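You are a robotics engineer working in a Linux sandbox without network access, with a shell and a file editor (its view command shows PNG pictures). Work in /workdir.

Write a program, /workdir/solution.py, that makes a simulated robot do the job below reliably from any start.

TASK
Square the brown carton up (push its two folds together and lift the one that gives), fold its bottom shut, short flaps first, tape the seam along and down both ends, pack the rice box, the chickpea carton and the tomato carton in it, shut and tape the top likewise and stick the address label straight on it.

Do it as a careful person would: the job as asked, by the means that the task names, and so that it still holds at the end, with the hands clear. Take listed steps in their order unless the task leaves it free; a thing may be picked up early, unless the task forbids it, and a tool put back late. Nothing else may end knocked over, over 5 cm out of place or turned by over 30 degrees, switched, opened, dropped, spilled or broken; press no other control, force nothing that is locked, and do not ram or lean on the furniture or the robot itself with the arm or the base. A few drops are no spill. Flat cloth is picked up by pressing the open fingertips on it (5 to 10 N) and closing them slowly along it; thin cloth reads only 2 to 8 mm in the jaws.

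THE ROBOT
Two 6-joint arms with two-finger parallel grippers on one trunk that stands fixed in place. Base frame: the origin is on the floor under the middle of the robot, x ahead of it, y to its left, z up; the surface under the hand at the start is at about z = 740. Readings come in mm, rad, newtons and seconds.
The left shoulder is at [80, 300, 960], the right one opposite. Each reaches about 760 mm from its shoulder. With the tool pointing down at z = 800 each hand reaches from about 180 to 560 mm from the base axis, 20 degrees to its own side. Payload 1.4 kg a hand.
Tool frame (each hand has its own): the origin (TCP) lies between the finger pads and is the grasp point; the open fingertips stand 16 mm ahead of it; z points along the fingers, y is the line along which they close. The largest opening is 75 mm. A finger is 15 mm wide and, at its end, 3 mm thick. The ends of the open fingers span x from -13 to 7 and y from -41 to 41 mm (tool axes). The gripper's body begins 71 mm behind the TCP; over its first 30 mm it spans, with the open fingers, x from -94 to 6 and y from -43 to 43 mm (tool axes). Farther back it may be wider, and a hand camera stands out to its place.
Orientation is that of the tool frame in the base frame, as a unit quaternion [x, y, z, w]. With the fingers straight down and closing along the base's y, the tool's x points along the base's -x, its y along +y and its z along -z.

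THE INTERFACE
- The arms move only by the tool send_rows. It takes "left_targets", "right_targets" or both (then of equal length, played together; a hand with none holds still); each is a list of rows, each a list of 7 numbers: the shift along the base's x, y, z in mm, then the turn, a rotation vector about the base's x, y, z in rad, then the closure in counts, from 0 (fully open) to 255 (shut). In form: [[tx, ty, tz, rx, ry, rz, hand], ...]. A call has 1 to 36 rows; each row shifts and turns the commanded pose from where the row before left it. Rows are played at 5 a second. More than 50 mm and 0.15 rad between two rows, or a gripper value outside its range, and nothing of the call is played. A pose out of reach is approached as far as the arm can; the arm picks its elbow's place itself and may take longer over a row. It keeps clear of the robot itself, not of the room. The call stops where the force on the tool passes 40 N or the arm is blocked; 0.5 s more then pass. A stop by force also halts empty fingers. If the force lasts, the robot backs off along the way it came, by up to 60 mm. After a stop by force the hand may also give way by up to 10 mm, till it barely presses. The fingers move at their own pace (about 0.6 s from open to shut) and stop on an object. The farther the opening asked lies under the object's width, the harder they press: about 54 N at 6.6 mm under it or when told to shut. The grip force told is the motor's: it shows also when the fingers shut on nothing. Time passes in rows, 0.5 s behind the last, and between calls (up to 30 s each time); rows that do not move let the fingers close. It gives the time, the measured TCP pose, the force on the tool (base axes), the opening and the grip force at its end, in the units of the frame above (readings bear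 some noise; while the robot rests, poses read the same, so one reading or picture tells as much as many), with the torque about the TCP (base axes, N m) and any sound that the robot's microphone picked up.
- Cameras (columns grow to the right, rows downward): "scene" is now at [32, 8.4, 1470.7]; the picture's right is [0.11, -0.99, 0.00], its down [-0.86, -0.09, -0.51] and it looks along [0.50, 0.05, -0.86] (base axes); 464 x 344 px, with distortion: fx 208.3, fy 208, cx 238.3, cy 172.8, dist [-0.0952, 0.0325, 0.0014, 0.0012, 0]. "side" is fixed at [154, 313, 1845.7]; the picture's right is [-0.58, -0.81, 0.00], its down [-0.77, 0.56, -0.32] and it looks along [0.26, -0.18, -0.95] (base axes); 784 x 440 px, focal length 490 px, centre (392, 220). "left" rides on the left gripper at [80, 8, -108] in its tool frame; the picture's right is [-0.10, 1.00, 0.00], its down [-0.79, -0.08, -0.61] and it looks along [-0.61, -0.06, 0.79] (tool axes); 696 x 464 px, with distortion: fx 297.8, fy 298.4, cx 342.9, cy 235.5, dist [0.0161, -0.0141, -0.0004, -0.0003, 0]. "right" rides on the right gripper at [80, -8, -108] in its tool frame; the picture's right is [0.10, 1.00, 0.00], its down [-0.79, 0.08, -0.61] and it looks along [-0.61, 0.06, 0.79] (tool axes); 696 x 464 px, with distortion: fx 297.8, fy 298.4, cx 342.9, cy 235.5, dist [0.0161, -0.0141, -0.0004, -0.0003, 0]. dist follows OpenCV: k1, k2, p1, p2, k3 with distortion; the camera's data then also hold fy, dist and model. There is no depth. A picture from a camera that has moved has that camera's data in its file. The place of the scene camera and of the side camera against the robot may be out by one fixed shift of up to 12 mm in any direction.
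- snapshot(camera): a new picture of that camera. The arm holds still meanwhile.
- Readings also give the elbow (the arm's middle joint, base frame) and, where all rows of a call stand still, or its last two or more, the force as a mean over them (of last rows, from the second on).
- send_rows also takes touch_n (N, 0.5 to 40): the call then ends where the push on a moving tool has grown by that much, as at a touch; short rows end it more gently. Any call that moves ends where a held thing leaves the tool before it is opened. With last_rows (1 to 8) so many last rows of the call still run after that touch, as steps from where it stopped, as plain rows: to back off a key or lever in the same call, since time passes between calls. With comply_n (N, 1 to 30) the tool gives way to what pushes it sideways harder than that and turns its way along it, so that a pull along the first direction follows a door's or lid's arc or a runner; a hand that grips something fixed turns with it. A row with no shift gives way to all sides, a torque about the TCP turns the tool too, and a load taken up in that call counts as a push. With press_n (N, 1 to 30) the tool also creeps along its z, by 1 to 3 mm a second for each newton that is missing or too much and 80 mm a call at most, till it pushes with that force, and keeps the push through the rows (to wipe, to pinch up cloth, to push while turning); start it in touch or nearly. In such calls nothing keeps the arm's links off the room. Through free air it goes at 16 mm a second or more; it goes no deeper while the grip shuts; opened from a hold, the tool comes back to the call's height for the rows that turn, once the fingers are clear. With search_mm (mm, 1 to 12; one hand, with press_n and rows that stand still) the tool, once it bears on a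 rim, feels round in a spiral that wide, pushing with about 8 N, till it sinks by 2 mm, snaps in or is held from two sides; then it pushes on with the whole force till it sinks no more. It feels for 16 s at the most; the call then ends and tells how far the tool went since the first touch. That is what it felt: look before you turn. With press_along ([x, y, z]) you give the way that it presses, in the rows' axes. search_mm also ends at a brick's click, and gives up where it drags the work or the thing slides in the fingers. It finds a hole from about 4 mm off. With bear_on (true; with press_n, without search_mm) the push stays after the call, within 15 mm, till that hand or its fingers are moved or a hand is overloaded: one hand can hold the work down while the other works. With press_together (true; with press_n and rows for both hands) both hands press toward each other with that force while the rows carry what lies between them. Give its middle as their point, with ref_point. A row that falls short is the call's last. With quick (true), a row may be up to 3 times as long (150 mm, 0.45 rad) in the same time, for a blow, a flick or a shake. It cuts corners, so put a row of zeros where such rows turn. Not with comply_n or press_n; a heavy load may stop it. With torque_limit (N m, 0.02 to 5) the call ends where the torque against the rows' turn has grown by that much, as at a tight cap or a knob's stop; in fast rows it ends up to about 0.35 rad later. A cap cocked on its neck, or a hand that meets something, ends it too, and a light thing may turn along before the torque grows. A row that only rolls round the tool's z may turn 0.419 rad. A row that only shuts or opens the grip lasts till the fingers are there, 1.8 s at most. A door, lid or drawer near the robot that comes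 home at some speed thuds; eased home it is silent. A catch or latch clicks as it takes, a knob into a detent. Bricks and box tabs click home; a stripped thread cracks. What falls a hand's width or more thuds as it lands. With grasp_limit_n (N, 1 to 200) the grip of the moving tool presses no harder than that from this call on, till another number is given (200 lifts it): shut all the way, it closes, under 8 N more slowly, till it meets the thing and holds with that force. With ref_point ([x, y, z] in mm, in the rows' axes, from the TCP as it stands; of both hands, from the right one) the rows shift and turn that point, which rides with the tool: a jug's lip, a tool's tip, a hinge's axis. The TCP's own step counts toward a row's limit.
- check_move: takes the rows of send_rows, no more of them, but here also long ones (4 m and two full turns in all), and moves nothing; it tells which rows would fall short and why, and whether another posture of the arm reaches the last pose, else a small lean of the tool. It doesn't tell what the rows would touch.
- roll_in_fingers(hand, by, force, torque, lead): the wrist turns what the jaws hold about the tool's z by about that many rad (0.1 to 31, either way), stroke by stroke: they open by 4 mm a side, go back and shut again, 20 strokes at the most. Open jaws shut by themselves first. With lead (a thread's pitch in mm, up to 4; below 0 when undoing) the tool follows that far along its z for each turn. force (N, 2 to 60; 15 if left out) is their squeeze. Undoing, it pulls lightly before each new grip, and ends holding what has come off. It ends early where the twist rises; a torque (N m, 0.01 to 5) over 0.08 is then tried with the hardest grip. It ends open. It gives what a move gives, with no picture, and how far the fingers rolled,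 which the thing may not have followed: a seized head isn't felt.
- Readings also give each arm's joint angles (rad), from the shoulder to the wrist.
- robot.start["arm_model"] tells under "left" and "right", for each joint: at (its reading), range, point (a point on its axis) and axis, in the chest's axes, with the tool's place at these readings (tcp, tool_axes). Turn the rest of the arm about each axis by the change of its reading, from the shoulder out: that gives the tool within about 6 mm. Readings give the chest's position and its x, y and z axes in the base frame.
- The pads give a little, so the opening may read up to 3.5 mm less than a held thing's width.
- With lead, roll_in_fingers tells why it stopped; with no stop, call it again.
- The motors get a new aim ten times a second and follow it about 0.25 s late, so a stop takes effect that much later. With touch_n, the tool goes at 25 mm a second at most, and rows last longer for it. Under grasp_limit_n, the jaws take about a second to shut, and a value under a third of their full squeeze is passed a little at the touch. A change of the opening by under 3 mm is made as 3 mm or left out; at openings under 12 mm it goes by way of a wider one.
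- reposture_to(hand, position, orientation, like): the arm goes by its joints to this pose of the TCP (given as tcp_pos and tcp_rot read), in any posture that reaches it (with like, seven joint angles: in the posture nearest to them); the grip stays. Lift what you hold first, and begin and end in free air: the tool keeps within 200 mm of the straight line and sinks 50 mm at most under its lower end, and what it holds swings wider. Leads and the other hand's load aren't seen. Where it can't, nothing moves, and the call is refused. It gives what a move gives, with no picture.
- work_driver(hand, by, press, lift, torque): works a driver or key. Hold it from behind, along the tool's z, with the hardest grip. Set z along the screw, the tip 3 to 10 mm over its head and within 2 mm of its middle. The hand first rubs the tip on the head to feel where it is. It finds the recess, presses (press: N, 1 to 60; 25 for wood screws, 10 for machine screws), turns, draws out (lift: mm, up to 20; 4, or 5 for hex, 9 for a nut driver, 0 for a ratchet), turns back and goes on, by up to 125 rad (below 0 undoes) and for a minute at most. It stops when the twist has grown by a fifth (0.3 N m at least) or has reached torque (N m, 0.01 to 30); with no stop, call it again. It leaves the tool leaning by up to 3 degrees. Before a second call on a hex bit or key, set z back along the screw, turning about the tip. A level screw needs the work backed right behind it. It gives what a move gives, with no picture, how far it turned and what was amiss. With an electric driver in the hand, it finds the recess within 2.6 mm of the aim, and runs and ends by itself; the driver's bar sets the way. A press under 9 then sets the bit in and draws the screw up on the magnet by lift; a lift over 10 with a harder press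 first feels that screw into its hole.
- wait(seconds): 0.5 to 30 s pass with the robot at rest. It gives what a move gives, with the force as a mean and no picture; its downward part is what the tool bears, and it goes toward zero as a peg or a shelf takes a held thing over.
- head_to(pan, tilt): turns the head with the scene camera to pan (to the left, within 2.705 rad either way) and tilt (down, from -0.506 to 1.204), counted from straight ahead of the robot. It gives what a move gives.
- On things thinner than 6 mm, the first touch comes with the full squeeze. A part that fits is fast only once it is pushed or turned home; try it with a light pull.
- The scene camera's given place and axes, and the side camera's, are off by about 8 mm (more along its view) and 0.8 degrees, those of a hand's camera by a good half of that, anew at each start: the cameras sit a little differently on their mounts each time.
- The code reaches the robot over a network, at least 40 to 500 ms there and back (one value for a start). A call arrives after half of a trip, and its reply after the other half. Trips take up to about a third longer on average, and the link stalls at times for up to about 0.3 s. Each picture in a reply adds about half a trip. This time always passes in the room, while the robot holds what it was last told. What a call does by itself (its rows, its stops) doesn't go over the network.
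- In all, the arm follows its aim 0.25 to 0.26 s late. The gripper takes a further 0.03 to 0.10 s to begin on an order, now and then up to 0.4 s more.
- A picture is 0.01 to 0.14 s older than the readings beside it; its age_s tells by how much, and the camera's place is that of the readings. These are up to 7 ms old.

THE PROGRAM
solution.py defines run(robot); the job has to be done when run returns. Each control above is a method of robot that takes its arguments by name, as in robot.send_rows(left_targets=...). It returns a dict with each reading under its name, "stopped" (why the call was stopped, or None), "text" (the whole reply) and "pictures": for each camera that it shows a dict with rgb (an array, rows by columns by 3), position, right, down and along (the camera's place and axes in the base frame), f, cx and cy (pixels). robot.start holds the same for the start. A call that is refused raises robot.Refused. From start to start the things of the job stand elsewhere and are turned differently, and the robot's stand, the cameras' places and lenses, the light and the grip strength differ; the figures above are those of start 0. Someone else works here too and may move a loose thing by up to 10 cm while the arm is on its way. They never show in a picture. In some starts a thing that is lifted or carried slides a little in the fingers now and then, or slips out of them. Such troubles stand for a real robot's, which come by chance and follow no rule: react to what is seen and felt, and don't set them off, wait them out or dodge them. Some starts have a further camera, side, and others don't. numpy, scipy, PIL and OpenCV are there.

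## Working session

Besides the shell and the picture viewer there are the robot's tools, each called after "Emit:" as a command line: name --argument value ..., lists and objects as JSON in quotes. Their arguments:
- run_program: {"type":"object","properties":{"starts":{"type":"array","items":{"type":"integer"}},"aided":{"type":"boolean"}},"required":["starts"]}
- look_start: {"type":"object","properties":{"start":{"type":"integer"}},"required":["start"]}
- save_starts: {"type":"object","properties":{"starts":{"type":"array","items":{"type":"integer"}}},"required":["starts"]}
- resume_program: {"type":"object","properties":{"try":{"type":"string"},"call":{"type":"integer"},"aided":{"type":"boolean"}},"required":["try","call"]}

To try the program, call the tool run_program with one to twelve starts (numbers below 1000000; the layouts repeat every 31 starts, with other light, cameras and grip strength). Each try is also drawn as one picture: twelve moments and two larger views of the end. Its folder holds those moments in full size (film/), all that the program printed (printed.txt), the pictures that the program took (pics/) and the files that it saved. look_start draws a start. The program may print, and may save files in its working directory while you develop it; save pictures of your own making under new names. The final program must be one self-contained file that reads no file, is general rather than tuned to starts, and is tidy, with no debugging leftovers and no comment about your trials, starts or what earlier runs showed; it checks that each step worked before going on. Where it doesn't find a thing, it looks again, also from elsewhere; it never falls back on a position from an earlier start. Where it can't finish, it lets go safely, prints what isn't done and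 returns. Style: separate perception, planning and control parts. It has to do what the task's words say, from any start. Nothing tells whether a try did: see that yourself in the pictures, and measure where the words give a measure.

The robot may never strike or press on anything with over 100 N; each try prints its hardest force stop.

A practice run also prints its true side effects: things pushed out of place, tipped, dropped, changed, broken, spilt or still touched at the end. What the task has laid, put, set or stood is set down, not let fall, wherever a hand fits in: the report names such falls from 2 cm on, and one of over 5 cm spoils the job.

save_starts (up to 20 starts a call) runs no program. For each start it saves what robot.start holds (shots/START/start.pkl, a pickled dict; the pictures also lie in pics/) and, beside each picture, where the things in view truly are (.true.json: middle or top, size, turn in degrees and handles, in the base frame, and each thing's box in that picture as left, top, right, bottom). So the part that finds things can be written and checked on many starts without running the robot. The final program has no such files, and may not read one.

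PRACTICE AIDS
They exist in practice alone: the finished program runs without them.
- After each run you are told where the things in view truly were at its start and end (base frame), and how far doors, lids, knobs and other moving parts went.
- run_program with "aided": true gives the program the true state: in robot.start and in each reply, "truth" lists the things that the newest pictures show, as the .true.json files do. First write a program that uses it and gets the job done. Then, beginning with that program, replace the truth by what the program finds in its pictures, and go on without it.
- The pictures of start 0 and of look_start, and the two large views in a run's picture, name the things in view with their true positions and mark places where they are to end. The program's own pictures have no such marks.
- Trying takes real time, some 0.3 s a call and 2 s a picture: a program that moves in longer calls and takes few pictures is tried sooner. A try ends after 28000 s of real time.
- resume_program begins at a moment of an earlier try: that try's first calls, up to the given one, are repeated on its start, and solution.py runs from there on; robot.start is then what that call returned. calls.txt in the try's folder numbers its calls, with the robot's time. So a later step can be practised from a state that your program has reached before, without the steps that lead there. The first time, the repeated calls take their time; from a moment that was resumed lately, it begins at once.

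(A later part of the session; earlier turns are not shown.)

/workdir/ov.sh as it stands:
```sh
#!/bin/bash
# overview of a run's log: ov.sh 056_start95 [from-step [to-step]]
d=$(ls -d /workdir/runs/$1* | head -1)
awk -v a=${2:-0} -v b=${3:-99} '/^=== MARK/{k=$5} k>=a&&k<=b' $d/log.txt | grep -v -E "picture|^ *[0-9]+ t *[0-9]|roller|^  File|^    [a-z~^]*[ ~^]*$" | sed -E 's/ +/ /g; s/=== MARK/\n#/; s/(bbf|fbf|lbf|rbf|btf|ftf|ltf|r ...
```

```bash
cd /workdir && awk '/MARK.*step 2/,0' runs/076_start201/log.txt | grep -v picture | cut -c1-200 | sed -n 20,75p
```

```text
 64 t116.0 | l [469 146 754] e[0. 0. 0.] r[0 0 0] F[1 0 0] o0.0 TOUCH2l
 65 t117.0 | l [468 152 750] e[2.5 -2.5 3.9] r[-1 0 0] F[0 -1 1] o0.0 
 66 t118.1 | l [468 152 749] e[2.5 -2.6 4.7] r[-1 0 0] F[0 0 2] o0.0 
 67 t119.3 | r [481 -333 771] e[-0.8 -0.3 2. ] r[0 0 0] F[1 0 0] o3.9 
 68 t121.1 | r [479 -332 756] e[0. 0. 0.] r[0 0 0] F[2 -1 1] o3.9 TOUCH2r
 69 t121.9 | r [481 -333 759] e[1.5 -0.6 -0.6] r[0 0 0] F[-2 1 0] o3.9 
 70 t124.8 | r [481 -292 756] e[0. 0. 0.] r[0 0 0] F[1 -1 0] o3.9 TOUCH2r
   drift {'left': array([-0.4, 22.4,  1.5]), 'right': array([ 0.5, 18.2,  1.3])} 4.786291501015285 span 420.2833252468254
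 71 t126.9 | l [467 138 756] e[3.7 6.8 -0.7] r[2 0 1] F[1 6 1] o0.0 | r [479 -280 763] e[3.7 -10.2 -6.4] r[-2 -1 1] F[1 -8 1] o3.6 
   span 414.6 of 410.0
 72 t129.6 | l [464 128 763] e[4.8 16.5 -7.6] r[5 -1 1] F[0 10 0] o0.0 | r [478 -270 782] e[2.7 -18.8 -16.9] r[-6 -2 2] F[0 -9 0] o3.4 
   span 411.9 of 409.6
 73 t133.4 | l [461 114 772] e[7.7 27.9 -16. ] r[9 -1 3] F[-1 18 0] o0.0 | r [477 -255 822] e[4. -23.5 -19.3] r[-7 -3 2] F[-1 -17  4] o3.4 
   span 402.3 of 405.6
 74 t135.7 | l [467 140 755] e[3.3 8.1 -0.8] r[2 0 1] F[0 4 -1] o0.0 | r [479 -237 870] e[2.1 -5.5 -2.6] r[0 0 0] F[1 -6 3] o3.9 
   span 385.6 of 380.9
 75 t138.5 | l [467 145 752] e[3.1 4.8 1.4] r[1 0 1] F[-2 3 1] o0.0 | r [478 -120 916] e[0.8 2.7 7.6] r[3 1 0] F[1 -2 3] o4.2 
   span 297.8 of 296.1
 76 t139.8 | r [480 -129 908] e[-0.6 7. 13.8] r[5 1 0] F[-1 -1 7] o4.4 
 77 t141.3 | l [470 190 813] e[1.3 -4.2 6. ] r[-1 0 0] F[0 -1 0] o0.0 
 78 t144.5 | l [230 520 990] e[3.2 1.3 -1.2] r[0 -1 0] F[0 0 -1] o0.0 
 79 t148.4 | r [476  2 858] e[1.3 3.6 9.9] r[3 1 0] F[-1 -3 6] o4.2 
 80 t151.8 | r [478 -98 938] e[0.4 2.2 -1.9] r[0 1 0] F[-1 1 0] o3.9 
 81 t153.2 | r [479 -158 968] e[1.7 0.7 0.4] r[1 0 0] F[-2 1 0] o3.9 
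     faces 0 1.31 0.01 -0.0
   C=0 tip 0 [474.7  22.8] 89.4 skew 11  (4900 0.72 0.88) (2981 0.47 0.12) (3279 0.57 0.10) (3651 0.68 0.12) ERR [ 1.7 16.8] -1.7 miss 24 bbf=0 btf=0 bw=106 fbf=0 ftf=0 lbf=0 ltf=0 lw=73 rbf=0 rw=73
=== MARK 82 step 3 stand it bottom up t 153
    plan Standing 0.48
 83 t159.0 | l [474 200 830] e[-1.7 -0.8 1.5] r[0 0 0] F[-1 -1 1] o60.1 
 84 t161.8 | r [470 -184 830] e[-0.9 1.3 -0.6] r[0 0 0] F[0 0 0] o60.3 
   moved=False tip 0 [475.1  21.7] 88.9 skew 10  (4853 0.71 0.83) (4853 0.71 0.83) ERR [ 2.1 15.7] -2.2 miss 24 bbf=0 btf=0 bw=106 fbf=0 ftf=0 lbf=0 ltf=0 lw=73 rbf=0 rw=73
 86 t164.1 | l [474 170 830] e[-1.  1.3 0.3] r[0 0 0] F[0 3 0] o60.1 | r [471 -124 830] e[1.3 -0.9 2.8] r[0 0 0] F[1 -2 1] o60.3 
 87 t166.1 | l [475 165 830] e[0. 0. 0.] r[0 0 0] F[0 9 0] o60.1 | r [472 -119 833] e[0. 0. 0.] r[0 0 0] F[0 -10  2] o60.3 
 88 t167.5 | l [475 164 858] e[0. 0. 0.] r[0 0 0] F[0 9 -1] o60.1 | r [471 -120 861] e[0. 0. 0.] r[0 0 0] F[1 -10 -2] o60.3 
 89 t169.0 | l [465 158 895] e[0. 0. 0.] r[0 0 0] F[0 11 -1] o60.1 | r [465 -125 896] e[0. 0. 0.] r[0 0 0] F[2 -12 -1] o60.3 
 90 t170.5 | l [455 153 916] e[0. 0. 0.] r[0 0 0] F[0 11 -1] o60.1 | r [456 -130 918] e[0. 0. 0.] r[0 0 0] F[0 -10 -1] o60.3 
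 91 t172.0 | l [444 146 919] e[0. 0. 0.] r[0 0 0] F[-2 7 1] o60.1 | r [446 -134 920] e[0. 0. 0.] r[0 0 0] F[0 -7 0] o60.1 
 92 t173.4 | l [433 139 901] e[0. 0. 0.] r[0 0 0] F[-4 10 1] o60.1 | r [440 -139 902] e[0. 0. 0.] r[0 0 0] F[0 -10 -1] o60.1 
 93 t174.9 | l [431 138 879] e[0. 0. 0.] r[0 0 0] F[-4 10 4] o60.3 | r [440 -140 880] e[0. 0. 0.] r[0 0 0] F[2 -11 -1] o60.3 
 94 t175.9 | l [432 137 878] e[0. 0. 0.] r[0 0 0] F[-3 13 4] o60.3 | r [441 -140 880] e[0. 0. 0.] r[0 0 0] F[2 -11  1] o60.3 
   spans [253 252 252 252 248 247 246 246]
 95 t178.0 | l [436 177 878] e[2. -4. -4.2] r[0 0 0] F[-1 -1 0] o60.1 | r [436 -177 878] e[-6.  6. -5.4] r[-1 1 2] F[0 1 0] o60.3 
     faces 90 0.76 0.01 -0.0
     faces 0 0.75 -0.01 0.0
   C=0 tip 90 [417.6  -3.3] 101.8 skew 12  (5966 0.76 0.83) (5845 0.77 0.55) ERR [ 5.4 -0.7] 4.3 miss 15 bbf=0 btf=1 bw=101 ftf=0 lbf=0 ltf=0 lw=78 rbf=0 rtf=0 rw=78
    plan Carrying 1.0
 97 t183.8 | l [378 166 901] e[-1.7 0.5 -0.6] r[0 0 0] F[1 0 -1] o0.0 
 98 t189.7 | r [449 -174 901] e[-1.2 -0.4 -0.6] r[0 0 0] F[2 0 1] o0.0 
   moved=False tip 90 [417.7  -3.3] 102.0 skew 12  (5943 0.75 0.86) (5943 0.75 0.86) ERR [ 5.9 -4.9] 4.5 miss 15 bbf=0 bw=101 fbf=0 ftf=0 lbf=0 ltf=0 lw=78 rbf=0 rtf=0 rw=78
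100 t191.5 | l [384 137 901] e[0.1 -0.9 -0.3] r[0 0 0] F[-1 1 0] o0.0 | r [443 -145 901] e[-0. -0.2 -0.3] r[0 0 1] F[1 0 0] o0.0 
101 t193.6 | l [388 120 898] e[0. 0. 0.] r[0 0 0] F[-1 1 0] o0.0 | r [441 -129 899] e[0. 0. 0.] r[0 0 0] F[1 -1 1] o0.0 
102 t195.0 | l [412 110 914] e[0. 0. 0.] r[0 0 0] F[-1 2 0] o0.0 | r [432 -116 915] e[0. 0. 0.] r[0 0 0] F[1 0 0] o0.0 
   SLIP [230.4 202.2]
103 t197.1 | l [406 185 914] e[0.7 0.4 0.7] r[0 0 0] F[0 -1 0] o0.0 | r [439 -190 915] e[-0.7 0.  0.5] r[0 0 0] F[-1 1 0] o0.0 
   C=0 tip 90 [468.7  -9.4] 127.6 skew 32  (4269 0.72 0.92) (4273 0.72 0.92) ERR [ 4.8 -0.7] 12.1 miss 42 bbf=0 btf=1 bw=122 fbf=0 ftf=0 lbf=0 ltf=0 lw=57 rbf=0 rw=57
105 t200.7 | l [230 520 990] e[0.2 0.2 -2.6] r[0 0 0] F[0 0 0] o0.0 
```

```bash
cd /workdir && for d in runs/07[0-6]_* runs/06[5-9]_*; do s=$(awk '/MARK.*step 2/,/MARK.*step 4/' $d/log.txt | grep -E "^   C=" | sed -E 's/.*C=(.) tip ([0-9]+) \[.*\] ([0-9.]+) (skew -?[0-9]+)?.*ERR.*miss.* (lw=[0-9]+).*/t\2 \3 \4 \5;/; s/.*C=(.) tip ([0-9]+).*/t\2 ?;/' | tail -n +2 | tr '\n' ' '); echo "$d $s"; done | cut -c1-220; awk '/MARK.*step 2/,0' runs/076_start206/log.txt | grep -v picture | cut -c1-200 | sed -n 12,52p
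```

```text
runs/070_start133 
runs/071_start148 
runs/072_start148 
runs/073_start148 
runs/074_start148 
runs/075_start157 t0 89.0  lw=2; t0 88.8 skew 13 lw=74; t90 89.0 skew 1 lw=88; 
runs/075_start160 t0 89.3  lw=2; t0 84.7 skew 11 lw=73; t90 87.4 skew -1 lw=90; 
runs/076_start200 t0 90.8  lw=2; t0 88.8 skew 9 lw=73; t0 72.7 skew 1 lw=90; t0 ?; 
runs/076_start201 t0 90.9  lw=2; t0 89.4 skew 11 lw=73; t90 101.8 skew 12 lw=78; t90 127.6 skew 32 lw=57; t90 ?; t90 145.7 skew 33 lw=57; t90 ?; 
runs/076_start202 t0 88.8  lw=2; t0 83.2 skew 10 lw=78; t90 90.7 skew 0 lw=89; 
runs/076_start203 t0 88.1  lw=2; t0 81.3 skew 13 lw=75; t0 87.5 skew 17 lw=70; t0 89.7 skew 20 lw=67; t90 89.4 skew -1 lw=90; 
runs/076_start204 t0 93.9  lw=2; t0 91.1 skew 8 lw=74; t90 93.0 skew -3 lw=92; 
runs/076_start205 t0 89.9  lw=2; t0 87.8 skew 14 lw=74; t90 88.0 skew 2 lw=88; 
runs/076_start206 t0 89.6  lw=2;    C=None tip 0 [430.1  97.4] 58.5 skew 21  (4334 0.72 0.57) (4473 0.77 0.30) (4016 0.70 0.47) (3982 0.70 0.46) ERR [-6.9 37.3] -14.6 miss 73 bbf=0 btf=0 bw=141 ftf=0 lbf=0 ltf=1 rbf=0 rt
runs/076_start207 t0 90.4  lw=2; t0 87.9 skew 14 lw=73; t90 82.4 skew -6 lw=94; 
runs/065_start133 
runs/066_start133 
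runs/067_start133 
runs/068_start124 t0 88.8  lw=2; t0 89.7 skew 13 lw=73; t90 91.6  lw=86; 
runs/068_start126 t0 88.7  lw=2; t0 87.8 skew 12 lw=74; t90 88.9  lw=87; 
runs/068_start129 t0 88.7  lw=2; t0 85.3 skew 13 lw=74; t90 87.1  lw=90; 
runs/068_start133 t0 88.8  lw=2; t0 87.6 skew 12 lw=73; t0 89.1 skew 10 lw=72; t0 ?; t0 110.7 skew 23 lw=62; t0 110.0 skew 23 lw=62; 
runs/068_start144 t0 89.1  lw=2; t0 86.7 skew 11 lw=76; t90 91.3  lw=86; 
runs/068_start148 t0 89.8  lw=2; t0 90.3 skew 14 lw=74; t90 94.9  lw=83; 
runs/069_start124 t0 88.3  lw=2; t0 89.4 skew 13 lw=73; t90 91.9  lw=86; 
runs/069_start126 t0 88.6  lw=2; t0 87.6 skew 12 lw=74; t90 89.3  lw=87; 
runs/069_start133 t0 89.0  lw=2; t0 88.0 skew 12 lw=73; t0 112.2 skew 22 lw=62; t0 111.8 skew 22 lw=62; t0 89.3 skew 22 lw=65; t0 102.6 skew 22 lw=63; t0 102.4 skew 22 lw=63; t0 93.5 skew 25 lw=62; t0 93.3 skew 24 lw=62;
runs/069_start148 t0 89.8  lw=2; t0 88.8 skew 15 lw=73; t0 101.1 skew 14 lw=77; t0 ?; t0 92.9 skew 3 lw=54; t0 93.2 skew 2 lw=54; t0 94.3 skew 2 lw=60; t0 94.5 skew 2 lw=60; t0 128.2 skew 28 lw=62;    C=None tip 0 [504.9
 47 t 90.8 | l [433 46 763] e[11.8 -4.9 3.7] r[-1 -2 0] F[4 -1 6] o0.0 | r [441 -264 767] e[19.4 0.6 2.3] r[0 -4 0] F[5 0 10] o0.0 
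 48 t 92.3 | l [433 46 828] e[1.6 -0.4 -1.8] r[0 0 0] F[2 0 -1] o0.0 | r [441 -264 828] e[-0. -0.9 -3.7] r[0 0 0] F[0 0 -1] o0.0 
   C=0 tip 0 [485.2 -28.6] 89.6   (3928 0.89 0.97) ERR [-1.3 -0.4] 0.3 miss 5 bbf=0 btf=0 bw=178 fbf=0 lbf=0 ltf=0 lw=2 rbf=0 rtf=0 rw=2
    plan Squaring 1.0
 50 t 95.5 | l [483 126 813] e[-2.1 0.5 0.5] r[0 0 0] F[1 0 0] o0.0 
 51 t 98.6 | r [482 -355 811] e[-1.5 0.1 3.2] r[0 0 0] F[0 1 0] o0.0 
   moved=False tip 0 [483.7 -27.5] 89.9   (4663 0.85 0.83) (4663 0.85 0.83) ERR [-2.8  0.7] 0.6 miss 5 bbf=0 btf=0 bw=178 fbf=0 lbf=0 ltf=0 lw=2 rbf=0 rtf=0 rw=2
 53 t100.2 | l [483 126 773] e[0.3 -0.9 1.1] r[0 0 0] F[-1 0 0] o0.0 
 54 t101.9 | l [484 123 759] e[0. 0. 0.] r[0 0 0] F[1 1 2] o0.0 TOUCH2l
 55 t103.0 | l [481 129 754] e[3.2 -4.4 4.4] r[-1 -1 0] F[1 0 3] o0.0 
 56 t104.1 | l [481 129 754] e[3.2 -4.4 4.9] r[-1 -1 0] F[1 0 2] o0.0 
 57 t105.4 | r [482 -355 771] e[-0.1 -0.4 0.3] r[0 0 0] F[1 0 1] o4.0 
 58 t107.4 | r [481 -353 751] e[0. 0. 0.] r[0 0 0] F[0 -1 -1] o4.0 TOUCH2r
 59 t108.3 | r [482 -355 754] e[0.9 -1.6 0. ] r[0 0 0] F[-1 1 0] o4.0 
 60 t111.4 | r [484 -313 752] e[0. 0. 0.] r[0 0 0] F[-1 0 0] o4.0 TOUCH2r
   drift {'left': array([ 1.1, 20.7,  6.8]), 'right': array([ 1.7, 19.3, -2.6])} -0.31370849898473807 span 417.3786322382564
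 61 t113.6 | l [481 114 761] e[5.1 7.1 -1.1] r[2 -1 1] F[1 6 0] o0.0 | r [482 -301 759] e[1.9 -9.7 -6.3] r[-3 -1 1] F[-1 -4 1] o3.6 
   span 411.5 of 410.0
 62 t116.3 | l [478 103 768] e[7.2 16.1 -7.5] r[5 -2 2] F[0 11 0] o0.0 | r [480 -291 778] e[2. -18.4 -15.3] r[-6 -2 1] F[-2 -10  0] o3.2 
   span 407.6 of 409.6
 63 t120.2 | l [474 90 777] e[10.8 27.8 -16.2] r[8 -2 3] F[-1 17 1] o0.0 | r [478 -276 817] e[2.2 -22.1 -18. ] r[-7 -3 1] F[1 -19  4] o3.2 
   span 396.1 of 405.6
 64 t122.5 | l [480 116 760] e[5.3 7.1 -0.6] r[2 -1 1] F[-1 6 1] o0.0 | r [482 -258 866] e[-0.9 -2.9 -1.8] r[0 0 0] F[1 -6 2] o4.0 
   span 376.8 of 380.9
 65 t125.4 | l [481 121 757] e[4.4 3.6 1.5] r[1 -1 1] F[-1 5 0] o0.0 | r [484 -141 912] e[-0.9 3.7 8.9] r[3 1 0] F[2 -2 5] o4.3 
   span 289.2 of 296.1
 66 t126.7 | r [485 -150 904] e[-2.6 9. 15.4] r[6 0 0] F[1 -2 8] o4.3 
 67 t128.2 | l [486 163 818] e[3.6 -5.4 5. ] r[-2 -1 0] F[0 0 0] o0.0 
 68 t131.8 | l [230 520 990] e[-1. -0.7 -0.4] r[0 0 0] F[0 0 -1] o0.0 
 69 t135.7 | r [485 -19 854] e[-6.2 -2.4 -2.1] r[0 1 0] F[-1 -2 1] o4.0 
 70 t139.0 | r [485 -119 934] e[-0.7 2.6 -0.1] r[0 0 0] F[0 0 -1] o4.0 
 71 t140.4 | r [484 -179 964] e[-1.1 2.6 0.2] r[0 0 0] F[-2 1 -1] o4.0 
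     faces 0 1.12 0.0 0.08
   C=None tip 0 [430.1  97.4] 58.5 skew 21  (4334 0.72 0.57) (4473 0.77 0.30) (4016 0.70 0.47) (3982 0.70 0.46) ERR [-6.9 37.3] -14.6 miss 73 bbf=0 btf=0 bw=141 ftf=0 lbf=0 ltf=1 rbf=0 rtf=1 rw=38
 73 t144.1 | r [230 -520 990] e[0.8 -2.1 -1.1] r[0 0 0] F[0 0 0] o4.0 
     faces 0 1.13 0.01 0.08
   C=None tip 0 [430.2  98.6] 58.5 skew 22  (4291 0.71 0.56) (4422 0.76 0.30) (3954 0.69 0.47) (3941 0.69 0.46) ERR [-30.9 -23.5] -11.8 miss 50 fbf=0 lbf=0
!!! Failure('the carton is not to be seen')
=== MARK 74 step 3 stand it bottom up t 144
    plan Standing 0.63
 75 t151.3 | l [484 169 830] e[1.6 1. 1.7] r[0 0 0] F[-1 0 1] o59.8 
```

```bash
cd /workdir && for s in 202 204 205; do ./ov.sh 076_start$s 1 1 1300; ./ov.sh 076_start$s 6 6 2300 | sed 's/|!!! es=1.*//; s/|!!! [a-z0-9].*//'; done
```

```text
|# 6 step 1 make room t 8| Workplace 0.57| workplace [420. -25. 90.]| Moving 0.48| saw chic [462 299 -71] [0.77, 0.94] ERR [3. 0.8 2.3] 1| saw chic [461 298 -72] [0.77, 0.94] ERR [2.1 0.1 1.7] 1| rests 2.3000002277236717| saw chic [545 399 -76] [0.85] ERR [ 6.9 3.3 -0. ] 0| Moving 1.0| saw tape [ 449 -376 -4] [0.66, 0.92] ERR [ 6.4 -8.1 -1.3] -2| saw tape [ 450 -377 -5] [0.67, 0.89] ERR [ 7. -9.3 -2.1] -3| rests 2.3000089191303914| saw tape [ 344 -660 -110] [0.73] ERR [45.1 46.2 -0. ] -111| saw tape [ 343 -664 -108] [0.73] ERR [44.5 42.3 0. ] -110|

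|# 167 step 6 tape the bottom t 400| Carrying 1.0| moved=False tip 90 [ 415.3 -126.5] 107.2 (50.0, 50.0) (7188 0.84 0.74) (7188 0.84 0.74) ERR [ 3.6 -2. ] 0.6 miss 3 bbf=39 fbf=51 lbf=96 lw=87 rbf=99 rw=87| spans [243 242 242 241]| C=0 tip 90 [ 459.2 -110.9] 95.2 (50.0, 50.0) (6800 0.89 0.82) ERR [7.7 0.1] -1.5 miss 2 bbf=39 fbf=51 lbf=96 lw=87 rbf=99 rw=87| saw tape [ 344 -660 -110] [0.74] ERR [44.6 46.2 -0. ] -111| saw tape [ 342 -664 -109] [0.75] ERR [43.5 41.7 -0. ] -111| C=0 tip 90 [ 459.6 -110.1] 95.2 (50.0, 50.0) (6710 0.87 0.80) ERR [ 8. -0.5] -1.8 miss 1 fbf=51 rbf=99 rw=87| Taking 0.18| saw tape [ 337 -672 -115] [0.77, 0.53] ERR [38. 34.1 1.7] -117| saw tape [ 334 -673 -115] [0.76, 0.59] ERR [35.4 33.5 3.2] -117|!!! Failure('the tape gun is not in the fingers as it should be')| saw tape [ 343 -657 -109] [0.7] ERR [43.9 49.1 -0. ] -110| saw tape [ 343 -662 -105] [0.72] ERR [44.1 44.4 -0. ] -107| Fetching -0.18|!!! Failure('no way found for fetching')| saw tape [ 342 -657 -107] [0.7] ERR [43.2 48.8 -0. ] -109| saw tape [ 341 -662 -106] [0.73] ERR [41.5 43.7 -0. ] -108| Fetching -0.16|!!! Failure('no way found for fetching')|!!! ^^^^^^^^^^^^^^^^^^^^^^^^^| mark(J, k, name); J.persist(step, tries)| return step()| self.ready(GUN, [TAPING_GRASP])| self.draw_near(name, wanted)| = Fetching(self.room, name, wanted).checked()| raise Failure("no way found for " + type(self).__name__.lower())|<run_path>.Failure: no way found for fetching||

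|# 6 step 1 make room t 5| Workplace 0.53| workplace [382.2 0.1 95. ]| Moving 0.44| saw chic [ 475 158 -169] [0.71, 0.42] ERR [70.8 3.5 4.6] 0| saw chic [ 435 173 -170] [0.35, 0.19] ERR [63.9 7.6 1.8] 0| saw chic [ 372 168 -170] [0.83] ERR [ 0.7 2.8 -0. ] 0| Moving 0.78| saw chic [ 368 160 -169] [0.86, 0.96] ERR [-3.1 -5. 5.5] 0| saw chic [ 368 158 -169] [0.84, 0.93] ERR [-3.5 -6.7 4.2] 0| rests 5.700007177996895| saw chic [ 388 455 -164] [0.78] ERR [ 3.9 -0.1 -0. ] 1| Moving 0.49| saw rice [383 321 -80] [0.78, 0.82] ERR [1.4 6.3 0.8] 0| saw rice [382 321 -79] [0.73, 0.6] ERR [-0.1 5.5 7.8] 2| rests 9.300010248662261| saw rice [539 433 -78] [0.76] ERR [-0.4 1.5 -0. ] -1| Moving 1.0| saw tape [ 502 -426 3] [0.71, 0.95] ERR [-1.4 2.7 -6.2] 1| saw tape [ 509 -427 2] [0.68, 0.93] ERR [ 5.7 2.1 -9.4] 1| rests -1.1999915321637218| saw tape [ 315 -693 15] [0.77] ERR [-0.3 13.4 -0. ] 0| saw tape [ 321 -703 38] [0.64] ERR [ 6.1 3.4 -0. ] 23|

|# 175 step 6 tape the bottom t 354| saw tape [ 314 -692 14] [0.82] ERR [-1.3 14.3 -0. ] -1| saw tape [ 341 -715 75] [0.85] ERR [25.7 -9.5 -0. ] 60| Fetching -1.0|!!! Failure('no way found for fetching')| saw tape [ 313 -691 11] [0.81] ERR [-1.7 15.3 -0. ] -3| saw tape [ 335 -714 66] [0.84] ERR [19.8 -8.5 -0. ] 51| Fetching -1.0|!!! Failure('no way found for fetching')| saw tape [ 313 -691 12] [0.8] ERR [-2. 15.1 -0. ] -2| saw tape [ 341 -715 75] [0.85] ERR [25.6 -9.1 -0. ] 60| Fetching -1.0|!!! Failure('no way found for fetching')|!!! ^^^^^^^^^^^^^^^^^^^^^^^^^| mark(J, k, name); J.persist(step, tries)| return step()| self.ready(GUN, [TAPING_GRASP])| self.draw_near(name, wanted)| = Fetching(self.room, name, wanted).checked()| raise Failure("no way found for " + type(self).__name__.lower())|<run_path>.Failure: no way found for fetching||

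|# 6 step 1 make room t 6| Workplace 0.57| workplace [420. -25. 90.]| Moving 1.0| saw chic [ 408 168 -167] [0.88, 0.99] ERR [-2.2 -6.8 5.2] 1| saw chic [ 412 168 -167] [0.83, 0.96] ERR [ 2.4 -6.9 2.5] 0| rests 1.9000036755634255| saw chic [ 484 436 -166] [0.81] ERR [ 5. -1. -0.] 1| Moving 0.73| saw rice [364 355 -28] [0.84, 1.0] ERR [-0.4 1.8 2.7] 0| saw rice [365 354 -28] [0.78, 0.97] ERR [1.3 1.1 1.4] 0| rests 0.2000088308125214| saw rice [349 357 -93] [0.75] ERR [ 6.7 0.8 -0. ] 0| Moving 1.0| saw tape [ 487 -376 -2] [0.61, 0.97] ERR [-7.3 1.1 -4.3] -1| saw tape [ 500 -377 -2] [0.52, 0.84] ERR [ 6. 0.2 -10.9] -1| rests 2.0000108443495037| saw tape [ 400 -638 -96] [0.68] ERR [26.3 65.2 -0. ] -113|

|# 166 step 6 tape the bottom t 331| saw tape [ 400 -638 -96] [0.7] ERR [26.3 65.2 -0. ] -113| Fetching -0.03|!!! Failure('no way found for fetching')| saw tape [ 400 -638 -96] [0.7] ERR [26.4 65.3 -0. ] -113| Fetching -0.03|!!! Failure('no way found for fetching')| saw tape [ 400 -638 -96] [0.7] ERR [26.3 65.2 -0. ] -113| Fetching -0.03|!!! Failure('no way found for fetching')|!!! ^^^^^^^^^^^^^^^^^^^^^^^^^| mark(J, k, name); J.persist(step, tries)| return step()| self.ready(GUN, [TAPING_GRASP])| self.draw_near(name, wanted)| = Fetching(self.room, name, wanted).checked()| raise Failure("no way found for " + type(self).__name__.lower())|<run_path>.Failure: no way found for fetching||
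```

```bash
cd /workdir && cat src/14_eyes.py
```

```text
# ---------------------------------------------------------------- perception: finding the things

# The cameras are checked on the robot itself: on its top, and on the end of a finger (tool frame, y from its pad).
PLATFORM = Box((45, 0, 892), (224, 816, 0)).corners()[::2]
FINGER_END = np.array([(5.4, 0, 16), (-2.7, 0, 16), (5.4, 2.6, 16), (-26, 0, -10), (6, 7.6, -10), (6, 0, -10)])
COLOUR_OF = {RICE: "orange", CHICKPEA: "yellow", TOMATO: "red"}
STRIPE = 9.0  # an item's face is pale along one edge


def appearance(name, pose, size):
    """Pairs of a colour and the solids that show it, each hiding those before it; the last is the sharpest."""
    def box(centre, measures):
        return Box(centre, measures).moved(pose).corners()

    if name == GUN:
        roll = compose(pose, (GUN_PARTS[1].centre, np.eye(3)))
        return [("orange", [disc(roll[0], 55, roll[1], 48)]),
                ("red", [box((-89, -16.7, 0), (128, 23, 34)), disc(roll[0] + 26 * roll[1][:, 2], 37, roll[1])])]
    if name == FEEDER:
        return [("dark", [box((0, 26, -39), (106, 108, 72))]), ("white", [box((0, 0, 0), LABEL + (0,))[::2]])]
    return [(COLOUR_OF[name], [box((0, 0, 0), size)])]


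def layers_of(name, pose, size, evidence):
    """The same with the evidence for each colour; an item also has to stand out from what is around it."""
    layers = [(evidence[colour], solids) for colour, solids in appearance(name, pose, size)]
    if name in ITEMS:
        return [(-layers[0][0], [Box((0, 0, 0), size + vec(44, 44, 0)).moved(pose).corners()])] + layers
    return layers


def evidence_for(name, colours, rim):
    if name in ITEMS:
        return {COLOUR_OF[name]: colours.filled(COLOUR_OF[name], rim, rim)}
    if name == FEEDER:
        return {"dark": colours["dark"], "white": colours.filled("white", rim + 3)}
    return {colour: colours.filled(colour, 3) for colour in ("orange", "red")}


def placed(x):
    """A pose from x, y, heading and height, and from two tilts if they are given."""
    return vec(x[0], x[1], x[3]), turn(EZ, x[2]) @ pose_of([0, 0, 0, *x[4:], 0, 0, 0])[1]


def parameters(pose):
    return vec(pose[0][0], pose[0][1], heading(pose[1][:, 0]), pose[0][2])


class Eyes:
    """Looks with the head's camera and the hands' ones, and tells the room what it finds."""
    TILT = 1.1

    def __init__(self, hands, room):
        self.hands, self.room = hands, room
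        self.mounts, self.greys, self.pan = {}, {}, None
        self.brown = None  # where the scene camera sees the carton's colour without the carton

    def scene(self, pan=0.0):
        if pan != self.pan:
            self.hands.robot.head_to(pan=pan, tilt=self.TILT)
            self.count()  # DEV
            self.pan = pan
        picture = self.hands.picture("scene")
        if "scene" not in self.mounts:
            self.check_head(View(picture, 1.0))
        view = View(picture, 1.0, self.mounts["scene"])
        return view, Colours(view, view.covered(self.arms(), 10), self.greys["scene"])

    def hand_view(self, hand):
        view = View(self.hands.picture(hand), 0.6, self.mounts[hand])
        return view, Colours(view, self.behind_fingers(view, hand), self.greys[hand])

    def behind_fingers(self, view, hand):
        return view.covered(self.hands.spheres(hand)[:2 * len(FINGER) + 12], 1)

    def arms(self):
        """Spheres that fill both arms down to their feet."""
        feet = [np.append(ARM[hand].base + EZ * height, 45) for hand in HANDS for height in (-40, 70)]
        return np.vstack([whole_arm(hand, self.hands.spheres(hand)) for hand in HANDS] + feet)

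    # ---- the first look

    def survey(self):
        self.mounts.pop("scene", None)
        view, colours = self.scene()
        self.room.edge = self.table_edge(view, colours)
        self.room.carton = self.flat_carton(view, colours)
        self.room.poses.clear()
        for name in (GUN, FEEDER, *ITEMS):
            self.find(name, (view, colours))
        things = self.room.carton.solids() + [solid for name in self.room.poses for solid in self.solids(name)]
        before_table = view.on_level(view.pixels(), TABLE)[..., 0] < self.room.edge + 6
        brown = (colours["card"] > -0.2) & colours.known & (cv2.dilate(view.mask(things), np.ones((9, 9))) == 0)
        self.brown = before_table | (cv2.dilate(brown.astype(np.uint8), np.ones((3, 3))) > 0)

    def check_head(self, view):
        warm, hidden = view.rgb @ vec(1.5, 0, -1), view.covered(self.arms(), 0) | ~view.inside
        evidence = (1.7 - warm / np.median(warm[~hidden & (view.mask([PLATFORM]) > 0)])) * ~hidden
        self.calibrate("scene", view, hidden, evidence, [PLATFORM], (7, 7, 10, 0.6, 0.6, 0.6))

    def check_hand(self, hand):
        view, (p, R) = View(self.hands.picture(hand), 0.6), self.hands.pose(hand)
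        ends = [(FINGER_END + EY * self.hands.opening(hand) / 2) * vec(1, side, 1) @ R.T + p for side in (1, -1)]
        self.calibrate(hand, view, self.behind_fingers(view, hand) | ~view.inside, -1.2 * np.log(view.rgb.sum(2) + 20),
                       ends, (4, 4, 5, 0.45, 0.45, 0.45))

    def calibrate(self, camera, view, hidden, evidence, solids, leeway):
        """Finds how a camera sits on its mount, and how it shows the grey table."""
        def shown(error):
            p, R = compose(compose(view.told, inverse(pose_of(error))), inverse(view.told))
            return [solid @ R.T + p for solid in solids]

        mount, found = snap(view, evidence.astype(np.float32), shown, np.zeros(6), leeway, 13)
        print('   mount', camera, mount, round(found, 2))  # DEV
        pixels = view.rgb[(view.mask([Box((520, 0, TABLE), (300, 900, 0)).corners()]) > 0) & ~hidden]
        warm = (pixels[:, 0] - pixels[:, 2]) / (pixels[:, 0] + pixels[:, 2] + 10)
        pixels = pixels[warm < np.percentile(warm, 10) + 0.08]
        self.greys[camera] = np.median(pixels[pixels[:, 1] > 0.7 * np.median(pixels[:, 1])], 0)
        self.mounts[camera] = mount if found > 0.25 else np.zeros(6)

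    @staticmethod
    def table_edge(view, colours):
        share = np.mean(view.sample(colours["grey"], grid((206, -400, TABLE), 2 * EX, 4 * EY, 140, 200)) > 0, 1)
        return 206.0 + 2 * np.argmax(np.minimum(share[:-12], share[12:]) > 0.15)

    def flat_carton(self, view, colours):
        card, grey = colours["card"], colours["grey"]

        def look(x):
            carton = Carton(x[:2], x[2], flat=True)
            return [(grey, [Box(carton.box.centre, 2 * carton.box.half + (50, 50, 0), x[2]).corners()]), (card, carton.solids())]

        _, mean, x = search(view, look, [(450, 80, psi) for psi in range(50, 135, 8)], 70)
        x, found = snap(view, card, lambda x: look(x)[1][1], x, (20, 20, 5), 7)
        print('   flat carton', x, round(mean, 2), round(found, 2))  # DEV
        if mean < 0.4 or found < 0.35:
            raise Failure("the flat carton is not to be seen")
        return Carton(x[:2], x[2], flat=True)

    # ---- loose things

    def solids(self, name):
        return [solid for _, solids in appearance(name, self.room.poses[name], self.room.sizes.get(name)) for solid in solids]

    def on_table(self, name, sight=None):
        """Looks for a thing all over the table; the head turns if it does not show straight ahead."""
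        aside = 0.6 * SIDE[HAND_FOR.get(name, "left")]
        return any(self.locate(name, *(sight if sight and not pan else self.scene(pan))) for pan in (0.0, aside, -aside))

    def find(self, name, sight=None):
        if not self.on_table(name, sight):
            raise Failure("the %s is not to be seen" % name)

    def locate(self, name, view, colours):
        room, size = self.room, self.room.sizes.get(name)
        height = TABLE + (GUN_HEIGHT if name == GUN else FEEDER_HEIGHT if name == FEEDER else size[2] / 2)
        others = [solid for other in (GUN, FEEDER) if other != name and other in room.poses for solid in self.solids(other)]
        free = (view.mask(others + (room.carton.solids() if room.carton_in_way else [])) == 0) \
            & (np.abs(view.on_level(view.pixels(), height)[..., 0] - room.edge - 250) < 310)
        evidence = {colour: image * free for colour, image in evidence_for(name, colours, 2).items()}

        def look(x):
            return layers_of(name, placed(x), size, evidence)

        turns = range(-175, 180 if name == GUN else 0, 10)
        x = search(view, look, [(450, y, yaw, height) for y in (-450, 0, 450) for yaw in turns], 90)[2]
        _, mean, x = search(view, look, [x + vec(0, 0, yaw, 0) for yaw in range(-12, 13, 3)], 6)
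        x, _ = snap(view, look(x)[-1][0], lambda x: look(x)[-1][1], x, (10, 10, 4, 0.01), 3)
        self.told(name, x, mean, size)  # DEV
        outline = np.vstack([solid for _, solids in look(x)[-2 + (name in ITEMS):] for solid in solids])
        if mean < {GUN: 0.3, FEEDER: 0.45}.get(name, 0.55) or not view.shows(outline):
            return False
        if name in ITEMS and name in room.poses:
            before = heading(room.poses[name][1][:, 0])
            x[2] = before + wrap(x[2] - before, 180)
        room.poses[name] = placed(x)
        return True

    def close_up(self, hand, name):
        """A thing's pose as the hand's readings would have it, or None if it is not about where it was thought to be."""
        view, colours = self.hand_view(hand)
        size, evidence, guess = self.room.sizes.get(name), evidence_for(name, colours, 10), parameters(self.room.poses[name])
        _, mean, x = search(view, lambda x: layers_of(name, placed(x), size, evidence),
                            [guess + vec(0, 0, yaw, 0) for yaw in (-12, -6, 0, 6, 12)], 40)
        if name in ITEMS:
            size, evidence = size - STRIPE * EY, {COLOUR_OF[name]: colours.filled(COLOUR_OF[name], 5)}
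        evidence = layers_of(name, placed(x), size, evidence)[-1][0]

        def solids(x):
            return appearance(name, placed(x), size)[-1][1]

        x, found = snap(view, evidence, solids, np.append(x, (0, 0)), (12, 12, 6, 2 if name == GUN else 6, 1.5, 1.5), 15)
        p, R = placed(x)
        if name in ITEMS:
            pale = [np.median(view.sample(view.rgb, grid(p + R @ (size * vec(-0.3, side / 2, 0.5) + side * 3 * EY), R[:, 0] * 2,
                                                          R[:, 1] * side, 30, 4))[..., 2]) for side in (1, -1)]
            p = p + R[:, 1] * STRIPE / 2 * np.sign(pale[0] - pale[1])
        self.told(name, np.concatenate([p[:2], x[2:]]), mean, found)  # DEV
        if mean < 0.3 or found < 0.3 or np.linalg.norm(x[:2] - guess[:2]) > 35:
            return None
        return p, turn(EZ, x[2])

    def share(self, hand, colour, solid):
        """How much of a solid shows a colour, and not in deep shade, to a hand's camera."""
        view, colours = self.hand_view(hand)
        mask = view.mask([solid])
        return np.sum((colours.filled(colour, 5) > 0) * (colours["dark"] < -0.3) * mask) / max(mask.sum(), 1)

    # ---- the carton

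    def card(self, view, colours):
        things = view.mask([solid for name in self.room.poses for solid in self.solids(name)])
        return colours["card"] * (~self.brown & (things == 0))

    def fit_carton(self, view, evidence, carton, reach=45, again=2):
        """The carton where it shows best near its expected place: the evidence for it, whether it is plain, and the carton."""
        def at(x):
            return carton.but(xy=x[:2], psi=x[2], skew=x[3])

        def solids(x):
            return at(x).solids()

        skews = (0,) if not carton.limp else (8, 22) if carton.tip == 0 else (-12, 0, 12)
        guesses = [(*carton.centre[:2], carton.psi + yaw * reach / 45, skew) for yaw in (0, -9, 9, -20, 20) for skew in skews]
        x = search(view, lambda x: [(evidence, solids(x))], guesses, reach)[2]
        x, found = snap(view, evidence, solids, x, (10, 10, 4, 15), 6)
        score, mean, _ = slide(view, [(evidence, solids(x))], 0)
        self.told_carton(at(x), x, score, mean, found)  # DEV
        if abs(x[2] - carton.psi) > 14 and again:
            return self.fit_carton(view, evidence, at(x), reach, again - 1)
        return score, mean > 0.45 and found > 0.35, at(x)

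    def face(self, view, corner, along, across):
        """A strip of a face of the carton: how bright it is, and how much warmer its middle is than its sides."""
        r, _, b = np.moveaxis(view.sample(view.rgb, grid(corner, along / 54, across / 40, 55, 41)) / self.greys["scene"], -1, 0)
        warm = (r - b) / (r + b + 0.08)
        return np.median(r[:, :12]), warm[:, 17:24].mean(1) - np.median(warm[:, [0, 1, 39, 40]])

    def right_way_up(self, view, c):
        """An open top is dark, and the tape shows on the face where it is."""
        if c.flat or c.short:
            return True
        depth, corner = np.ptp(c.box.corners() @ c.ahead), c.box.centre * vec(1, 1, 0) - c.left * 80 + EZ * c.box.corners()[:, 2].max()
        light, top = self.face(view, corner - c.ahead * 65, c.left * 160, c.ahead * 130)
        near = self.face(view, corner - c.ahead * depth / 2 - EZ * 25, c.left * 160, -EZ * 127)[1]
        print('     faces', c.tip, round(light, 2), round(np.median(top), 2), round(np.median(near), 2))  # DEV
        return (light < 0.96) == c.open and (np.median(near) > 0.11) == (c.tip == 360) and \
            (np.median(top) > 0.13) == ((c.tip, c.shut) in ((90, 1), (270, 2)))

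    def find_carton(self, *states):
        """Finds the carton in the likeliest of these states. Gives the number of that one, or None if it does not show."""
        view, colours = self.scene()
        evidence = self.card(view, colours)
        fits = [self.fit_carton(view, evidence, state) for state in states or [self.room.carton]]
        best = int(np.argmax([score * (1 + (len(fits) > 1 and self.right_way_up(view, carton))) for score, _, carton in fits]))
        if not fits[best][1]:
            return None
        self.room.carton = fits[best][2]
        return best

    def carton_moved(self):
        """Whether the carton, which the arms may hide in part, is clearly elsewhere than it was seen before."""
        view, colours = self.scene()
        evidence, before = self.card(view, colours), self.room.carton
        there = self.fit_carton(view, evidence, before, 0)
        score, _, now = self.fit_carton(view, evidence, before)
        return now.distance(before) > 14 and (score > there[0] + 0.05 * abs(score) or there[1] and there[2].distance(before) > 14)

    def find_roller(self, carton, centre):
        """How far along the seam and ahead of it the gun's roller is, by the black end that it turns to the camera."""
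        view = self.scene()[0]

        def arc(radius, angles):
            return [(carton.left * np.sin(a) - EZ * np.cos(a)) * radius - carton.ahead * 25 for a in np.radians(angles)]

        places = grid(centre - carton.left * 24 - carton.ahead * 30, carton.left * 1.5, carton.ahead * 1.5, 33, 41)
        light = np.log(view.rgb[..., 0] + 8)
        black, beside = ([view.sample(light, places + d) for d in points] for points in (
            arc(6, (-70, -25, 25, 70)), arc(21, (-60, -30, 0, 30, 60))))
        contrast = cv2.GaussianBlur(np.mean(beside, 0) - np.mean(black, 0), (5, 5), 0) * (1 - 0.25 * np.linspace(-1, 1, 41) ** 2)
        best = np.unravel_index(np.argmax(contrast), contrast.shape)
        self.told_roller(carton, places[best], contrast[best])  # DEV
        return carton.offsets(places[best])[:2] if contrast[best] > 0.5 else None

    def taped_share(self):
        """How much of the upper seam has tape on both its sides."""
        view, c = self.scene()[0], self.room.carton
        share = np.mean(self.face(view, c.point(-108, -60, c.rim), c.left * 216, c.ahead * 120)[1] > 0.13)
        print('   taped', round(share, 2))  # DEV
        return share

    def find_label(self):
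        """The label's offsets on the carton's top and its angle to the seam, or None if it is not there."""
        view, colours = self.scene()
        c, white = self.room.carton, colours.filled("white", 5)

        def solids(x):
            return appearance(FEEDER, placed([*x, c.rim]), None)[-1][1]

        white = np.where(view.mask(c.solids()) > 0, white, -1).astype(np.float32)
        _, mean, x = search(view, lambda x: [(white, solids(x))], [(*c.centre[:2], c.psi + yaw) for yaw in range(0, 180, 10)], 30)
        x, _ = snap(view, white, solids, x, (10, 10, 6), 3)
        found = np.append(c.offsets(np.append(x[:2], 0))[:2], wrap(x[2] - c.psi - 90, 180))
        print('   label', found, round(mean, 2))  # DEV
        return found if mean > 0.4 else None
```

```bash
cd /workdir && cat src/05_camera.py; grep -B3 -A1 "saw tape" runs/076_start205/log.txt | grep -E "picture|saw" | head -12 | cut -c1-100;  grep -B3 -A1 "saw tape" runs/076_start204/log.txt | grep -E "picture|saw" | head -14 | cut -c1-100
```

```text
# ---------------------------------------------------------------- perception: pictures and outlines

class View:
    """One picture, freed of its distortion, with its camera's place. error: how the camera truly sits on its mount."""

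    def __init__(self, pic, zoom, error=np.zeros(6)):
        lens = np.array([[pic["f"], 0, pic["cx"]], [0, pic.get("fy", pic["f"]), pic["cy"]], [0, 0, 1.0]])
        self.size = tuple(int(n * zoom * 1.1) for n in pic["rgb"].shape[1::-1])
        self.focal, self.middle = pic["f"] * zoom, np.array(self.size) / 2
        ideal = np.array([[self.focal, 0, self.middle[0]], [0, self.focal, self.middle[1]], [0, 0, 1.0]])
        maps = cv2.initUndistortRectifyMap(lens, np.array(pic.get("dist", np.zeros(5)), float), None, ideal, self.size, cv2.CV_32FC1)
        self.rgb = cv2.remap(pic["rgb"].astype(np.float32), *maps, cv2.INTER_LINEAR, borderMode=cv2.BORDER_REPLICATE)
        self.inside = cv2.remap(np.ones(pic["rgb"].shape[:2], np.float32), *maps, cv2.INTER_LINEAR) > 0.99
        self.told = np.array(pic["position"], float), Rot.from_matrix(
            np.column_stack([pic["right"], pic["down"], pic["along"]])).as_matrix()
        self.origin, self.axes = compose(self.told, pose_of(error))

    def project(self, points):
        """Pixels of base-frame points (any leading shape)."""
        c = (np.asarray(points, float) - self.origin) @ self.axes
        return c[..., :2] / np.maximum(c[..., 2:], 10.0) * self.focal + self.middle

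    def pixels(self):
        return np.dstack(np.meshgrid(*map(np.arange, self.size)))

    def on_level(self, pixels, height):
        """Where the pixels' rays come to that height."""
        d = (np.asarray(pixels, float) - self.middle) / self.focal @ self.axes.T[:2] + self.axes[:, 2]
        return self.origin + d * (height - self.origin[2]) / d[..., 2:]

    def sample(self, image, points):
        return lookup(image, self.project(points))

    def shows(self, points):
        """Whether all these points lie well within the picture."""
        within = cv2.erode(self.inside.astype(np.float32), np.ones((7, 7)), borderValue=0)
        return self.sample(within, points[None]).min() > 0.5

    def mask(self, solids):
        """1 where these solids show; each is given by the points of its convex hull."""
        mask = np.zeros(self.size[::-1], np.uint8)
        for solid in solids:
            cv2.fillConvexPoly(mask, cv2.convexHull(np.round(self.project(solid) * 8).astype(np.int32)), 1, shift=3)
        return mask

    def covered(self, spheres, margin):
        """Where these spheres may show."""
        mask, depths = np.zeros(self.size[::-1], np.uint8), (spheres[:, :3] - self.origin) @ self.axes[:, 2]
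        for pixel, radius, depth in zip(self.project(spheres[:, :3]), spheres[:, 3] + margin, depths):
            if depth > 30:
                slant = np.hypot(1, np.linalg.norm(pixel - self.middle) / self.focal)
                cv2.circle(mask, tuple(int(x) for x in pixel), int(radius / depth * self.focal * min(slant, 1.5)), 1, -1)
        return mask > 0


def lookup(image, pixels):
    pixels = np.asarray(pixels, np.float32)
    return cv2.remap(image, pixels[..., 0], pixels[..., 1], cv2.INTER_LINEAR)


def grid(origin, row_step, column_step, rows, columns):
    r, c = np.mgrid[:rows, :columns]
    return np.asarray(origin, float) + r[..., None] * row_step + c[..., None] * column_step


def outline(view, solids):
    """Points along the outline of some solids, as weights of their corners, and the outward normals in the picture."""
    pixels, ends = view.project(np.vstack(solids)), np.cumsum([0] + [len(solid) for solid in solids])
    weights, normals = [], []
    for first, last in zip(ends, ends[1:]):
        hull = first + cv2.convexHull(pixels[first:last].astype(np.float32), returnPoints=False)[:, 0]
        for i, j in zip(hull, np.roll(hull, -1)):
            d = pixels[j] - pixels[i]
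            count = int(np.clip(np.linalg.norm(d) / 3, 1, 60))
            share = (np.arange(count) + 0.5) / count
            weights.append(np.zeros((count, len(pixels))))
            weights[-1][:, i], weights[-1][:, j] = 1 - share, share
            normals += [vec(d[1], -d[0]) / (np.linalg.norm(d) + 1e-9)] * count
    weights, normals = np.vstack(weights), np.array(normals)
    beside = view.project(weights @ np.vstack(solids)) + 1.8 * normals
    free = lookup(view.mask(solids).astype(np.float32), beside[None])[0] < 0.5
    return weights[free], normals[free]


def snap(view, evidence, shape, guess, leeway, reach):
    """Fits the outline of shape(parameters), a list of solids, to where the evidence drops, within reach pixels.
    leeway: how far each parameter may be off. Gives the parameters and the share of the visible outline that was found."""
    guess, leeway, known = np.array(guess, float), np.array(leeway, float), (evidence != 0).astype(np.float32)
    x, found = guess.copy(), 0.0
    for span in (reach, (reach + 3) / 2, 3, 3):
        weights, normals = outline(view, shape(x))
        points = lambda p: view.project(weights @ np.vstack(shape(p)))
        at, offsets = points(x), np.arange(-span - 3, span + 3.1, 0.5)
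        lines = at[:, None] + normals[:, None] * offsets[:, None]
        sums, seen = np.cumsum(lookup(evidence, lines), 1), np.cumsum(lookup(known, lines), 1)
        seen, offsets = seen[:, 10:-2] - seen[:, 2:-10] > 7.5, offsets[6:-6] + 0.25
        steps = (2 * sums[:, 6:-6] - sums[:, :-12] - sums[:, 12:]) / 12 * seen
        peak = np.argmax(steps * (1 - 0.3 * (offsets / span) ** 2), 1)
        height = steps[np.arange(len(at)), peak]
        near = np.maximum(steps - 0.7 * height[:, None], 0) * (np.abs(offsets - offsets[peak, None]) < 2.1)
        wanted, strength = near @ offsets / (near.sum(1) + 1e-9), np.clip(height * 4 - 0.6, 0, 1)
        slopes = np.column_stack([np.sum((points(x + step) - at) * normals, 1) * 100 for step in np.diag(leeway / 100)])
        trust = strength
        for scale in np.geomspace(span, max(span / 4, 1.2), 6):
            move = np.linalg.solve(slopes.T * trust @ slopes + 2 * np.eye(len(x)), slopes.T * trust @ wanted - 2 * (x - guess) / leeway)
            trust = strength / (1 + ((wanted - slopes @ move) / scale) ** 2) ** 2
        visible = max(np.sum(seen[:, len(offsets) // 2]), len(at) / 3)
        x, found = x + move * leeway, np.sum(strength * (np.abs(wanted - slopes @ move) < 1.5)) / visible
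    return x, found


def slide(view, layers, reach):
    """layers: pairs of evidence and solids, each hiding those before it. Finds the shift of up to reach pixels at which
    they cover most evidence; gives the sum of that, its mean over the pixels that bear any, and the shift on the table."""
    masks = [view.mask(solids) for _, solids in layers]
    u, v, width, height = cv2.boundingRect(np.bitwise_or.reduce(masks))
    if not width:
        return -np.inf, -1.0, np.zeros(2)
    hidden, total, known = np.zeros((height, width), np.float32), 0, 0
    for (evidence, _), mask in zip(layers[::-1], masks[::-1]):
        shown = mask[v:v + height, u:u + width] * (1 - hidden)
        hidden += shown
        around = np.pad(evidence, reach)[v:v + height + 2 * reach, u:u + width + 2 * reach]
        total = total + cv2.matchTemplate(around, shown, cv2.TM_CCORR)
        known = known + cv2.matchTemplate((around != 0).astype(np.float32), shown, cv2.TM_CCORR)
    _, score, _, at = cv2.minMaxLoc(total)
    middle = np.vstack(layers[-1][1]).mean(0)
    shift = view.on_level(view.project(middle) + at - reach, middle[2]) - middle
    return score, score / max(known[at[::-1]], hidden.sum() / 2), shift[:2]


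def search(view, look, guesses, reach):
    """Slides look(parameters), a list of layers, from each guess; the first two parameters are a place on the table.
    Gives the best sum of evidence, its mean and the parameters."""
    found = []
    for guess in guesses:
        x = np.array(guess, float)
        for span in (reach, 6):
            score, mean, shift = slide(view, look(x), span)
            x[:2] += shift
        found.append((score, mean, x))
    return max(found, key=lambda result: result[0])


def disc(centre, radius, axes=np.eye(3), length=0.0):
    """The corners of a round plate or cylinder about the third axis."""
    rim = [(radius * np.cos(a), radius * np.sin(a), z) for a in np.arange(16) * np.pi / 8 for z in {-length / 2, length / 2}]
    return centre + np.array(rim) @ axes.T


class Colours:
    """Evidence for each colour in a view: from -1 (another colour) to 1, and 0 where nothing can be told."""

    def __init__(self, view, hidden, grey):
        """grey: how the grey table shows to this camera."""
        r, g, b = np.moveaxis(view.rgb / grey, -1, 0)
        total = r + b + 0.08
        red, yellow = (r - g) / total, (g - b) / total
        warm = red + yellow
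        tests = {"card": [(warm - 0.14) / 0.14],
                 "grey": [(0.14 - warm) / 0.1],
                 "red": [(red - 0.26) / 0.12, (red - 2 * yellow) / 0.15],
                 "orange": [(warm - 0.4 + 0.5 * np.maximum(r - 1.25, 0)) / 0.08, (2 * yellow - red) / 0.1, (1.5 * red - yellow) / 0.08],
                 "yellow": [(yellow - 0.13) / 0.08, (yellow - 1.6 * red - 0.02) / 0.06],
                 "white": [(b - 1.15) / 0.35],
                 "dark": [(0.72 - r) / 0.25]}
        self.known = view.inside & ~hidden
        self.tests = tests

    def __getitem__(self, colour):
        return (np.clip(np.min(self.tests[colour], 0) + 1e-6, -1, 1) * self.known).astype(np.float32)

    def filled(self, colour, gaps, rim=0):
        """The same with print of up to so many pixels filled in, and the white within rim pixels of the colour counted in."""
        image = np.where(self.known, self[colour], -1)
        image = np.maximum(image, np.minimum(cv2.dilate(image, np.ones((2 * rim + 1,) * 2)), self["white"]))
        return (cv2.morphologyEx(image, cv2.MORPH_CLOSE, np.ones((gaps | 1,) * 2)) * self.known).astype(np.float32)
  6 picture scene
   saw tape [ 494 -373    0] [0.58] ERR [ 0.2  3.9 -0. ] 0
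   saw labe [572 253 -90] [0.72] ERR [ 2.3 -4.9  0. ] 0
 36 picture right
   saw tape [ 487 -376   -2] [0.61, 0.97] ERR [-7.3  1.1 -4.3] -1
 38 picture right
   saw tape [ 500 -377   -2] [0.52, 0.84] ERR [  6.    0.2 -10.9] -1
 48 picture scene
   saw tape [ 400 -638  -96] [0.68] ERR [26.3 65.2 -0. ] -113
167 picture scene
   saw tape [ 400 -638  -96] [0.7] ERR [26.3 65.2 -0. ] -113
168 picture scene
  6 picture scene
   saw tape [ 500 -419    2] [0.5] ERR [-3.3  9.7 -0. ] 1
   saw labe [503 269 -90] [0.75] ERR [-1.4 -3.3  0. ] -1
 42 picture right
   saw tape [ 502 -426    3] [0.71, 0.95] ERR [-1.4  2.7 -6.2] 1
 44 picture right
   saw tape [ 509 -427    2] [0.68, 0.93] ERR [ 5.7  2.1 -9.4] 1
 54 picture scene
   saw tape [ 315 -693   15] [0.77] ERR [-0.3 13.4 -0. ] 0
 56 picture scene
   saw tape [ 321 -703   38] [0.64] ERR [ 6.1  3.4 -0. ] 23
176 picture scene
   saw tape [ 314 -692   14] [0.82] ERR [-1.3 14.3 -0. ] -1
178 picture scene
```

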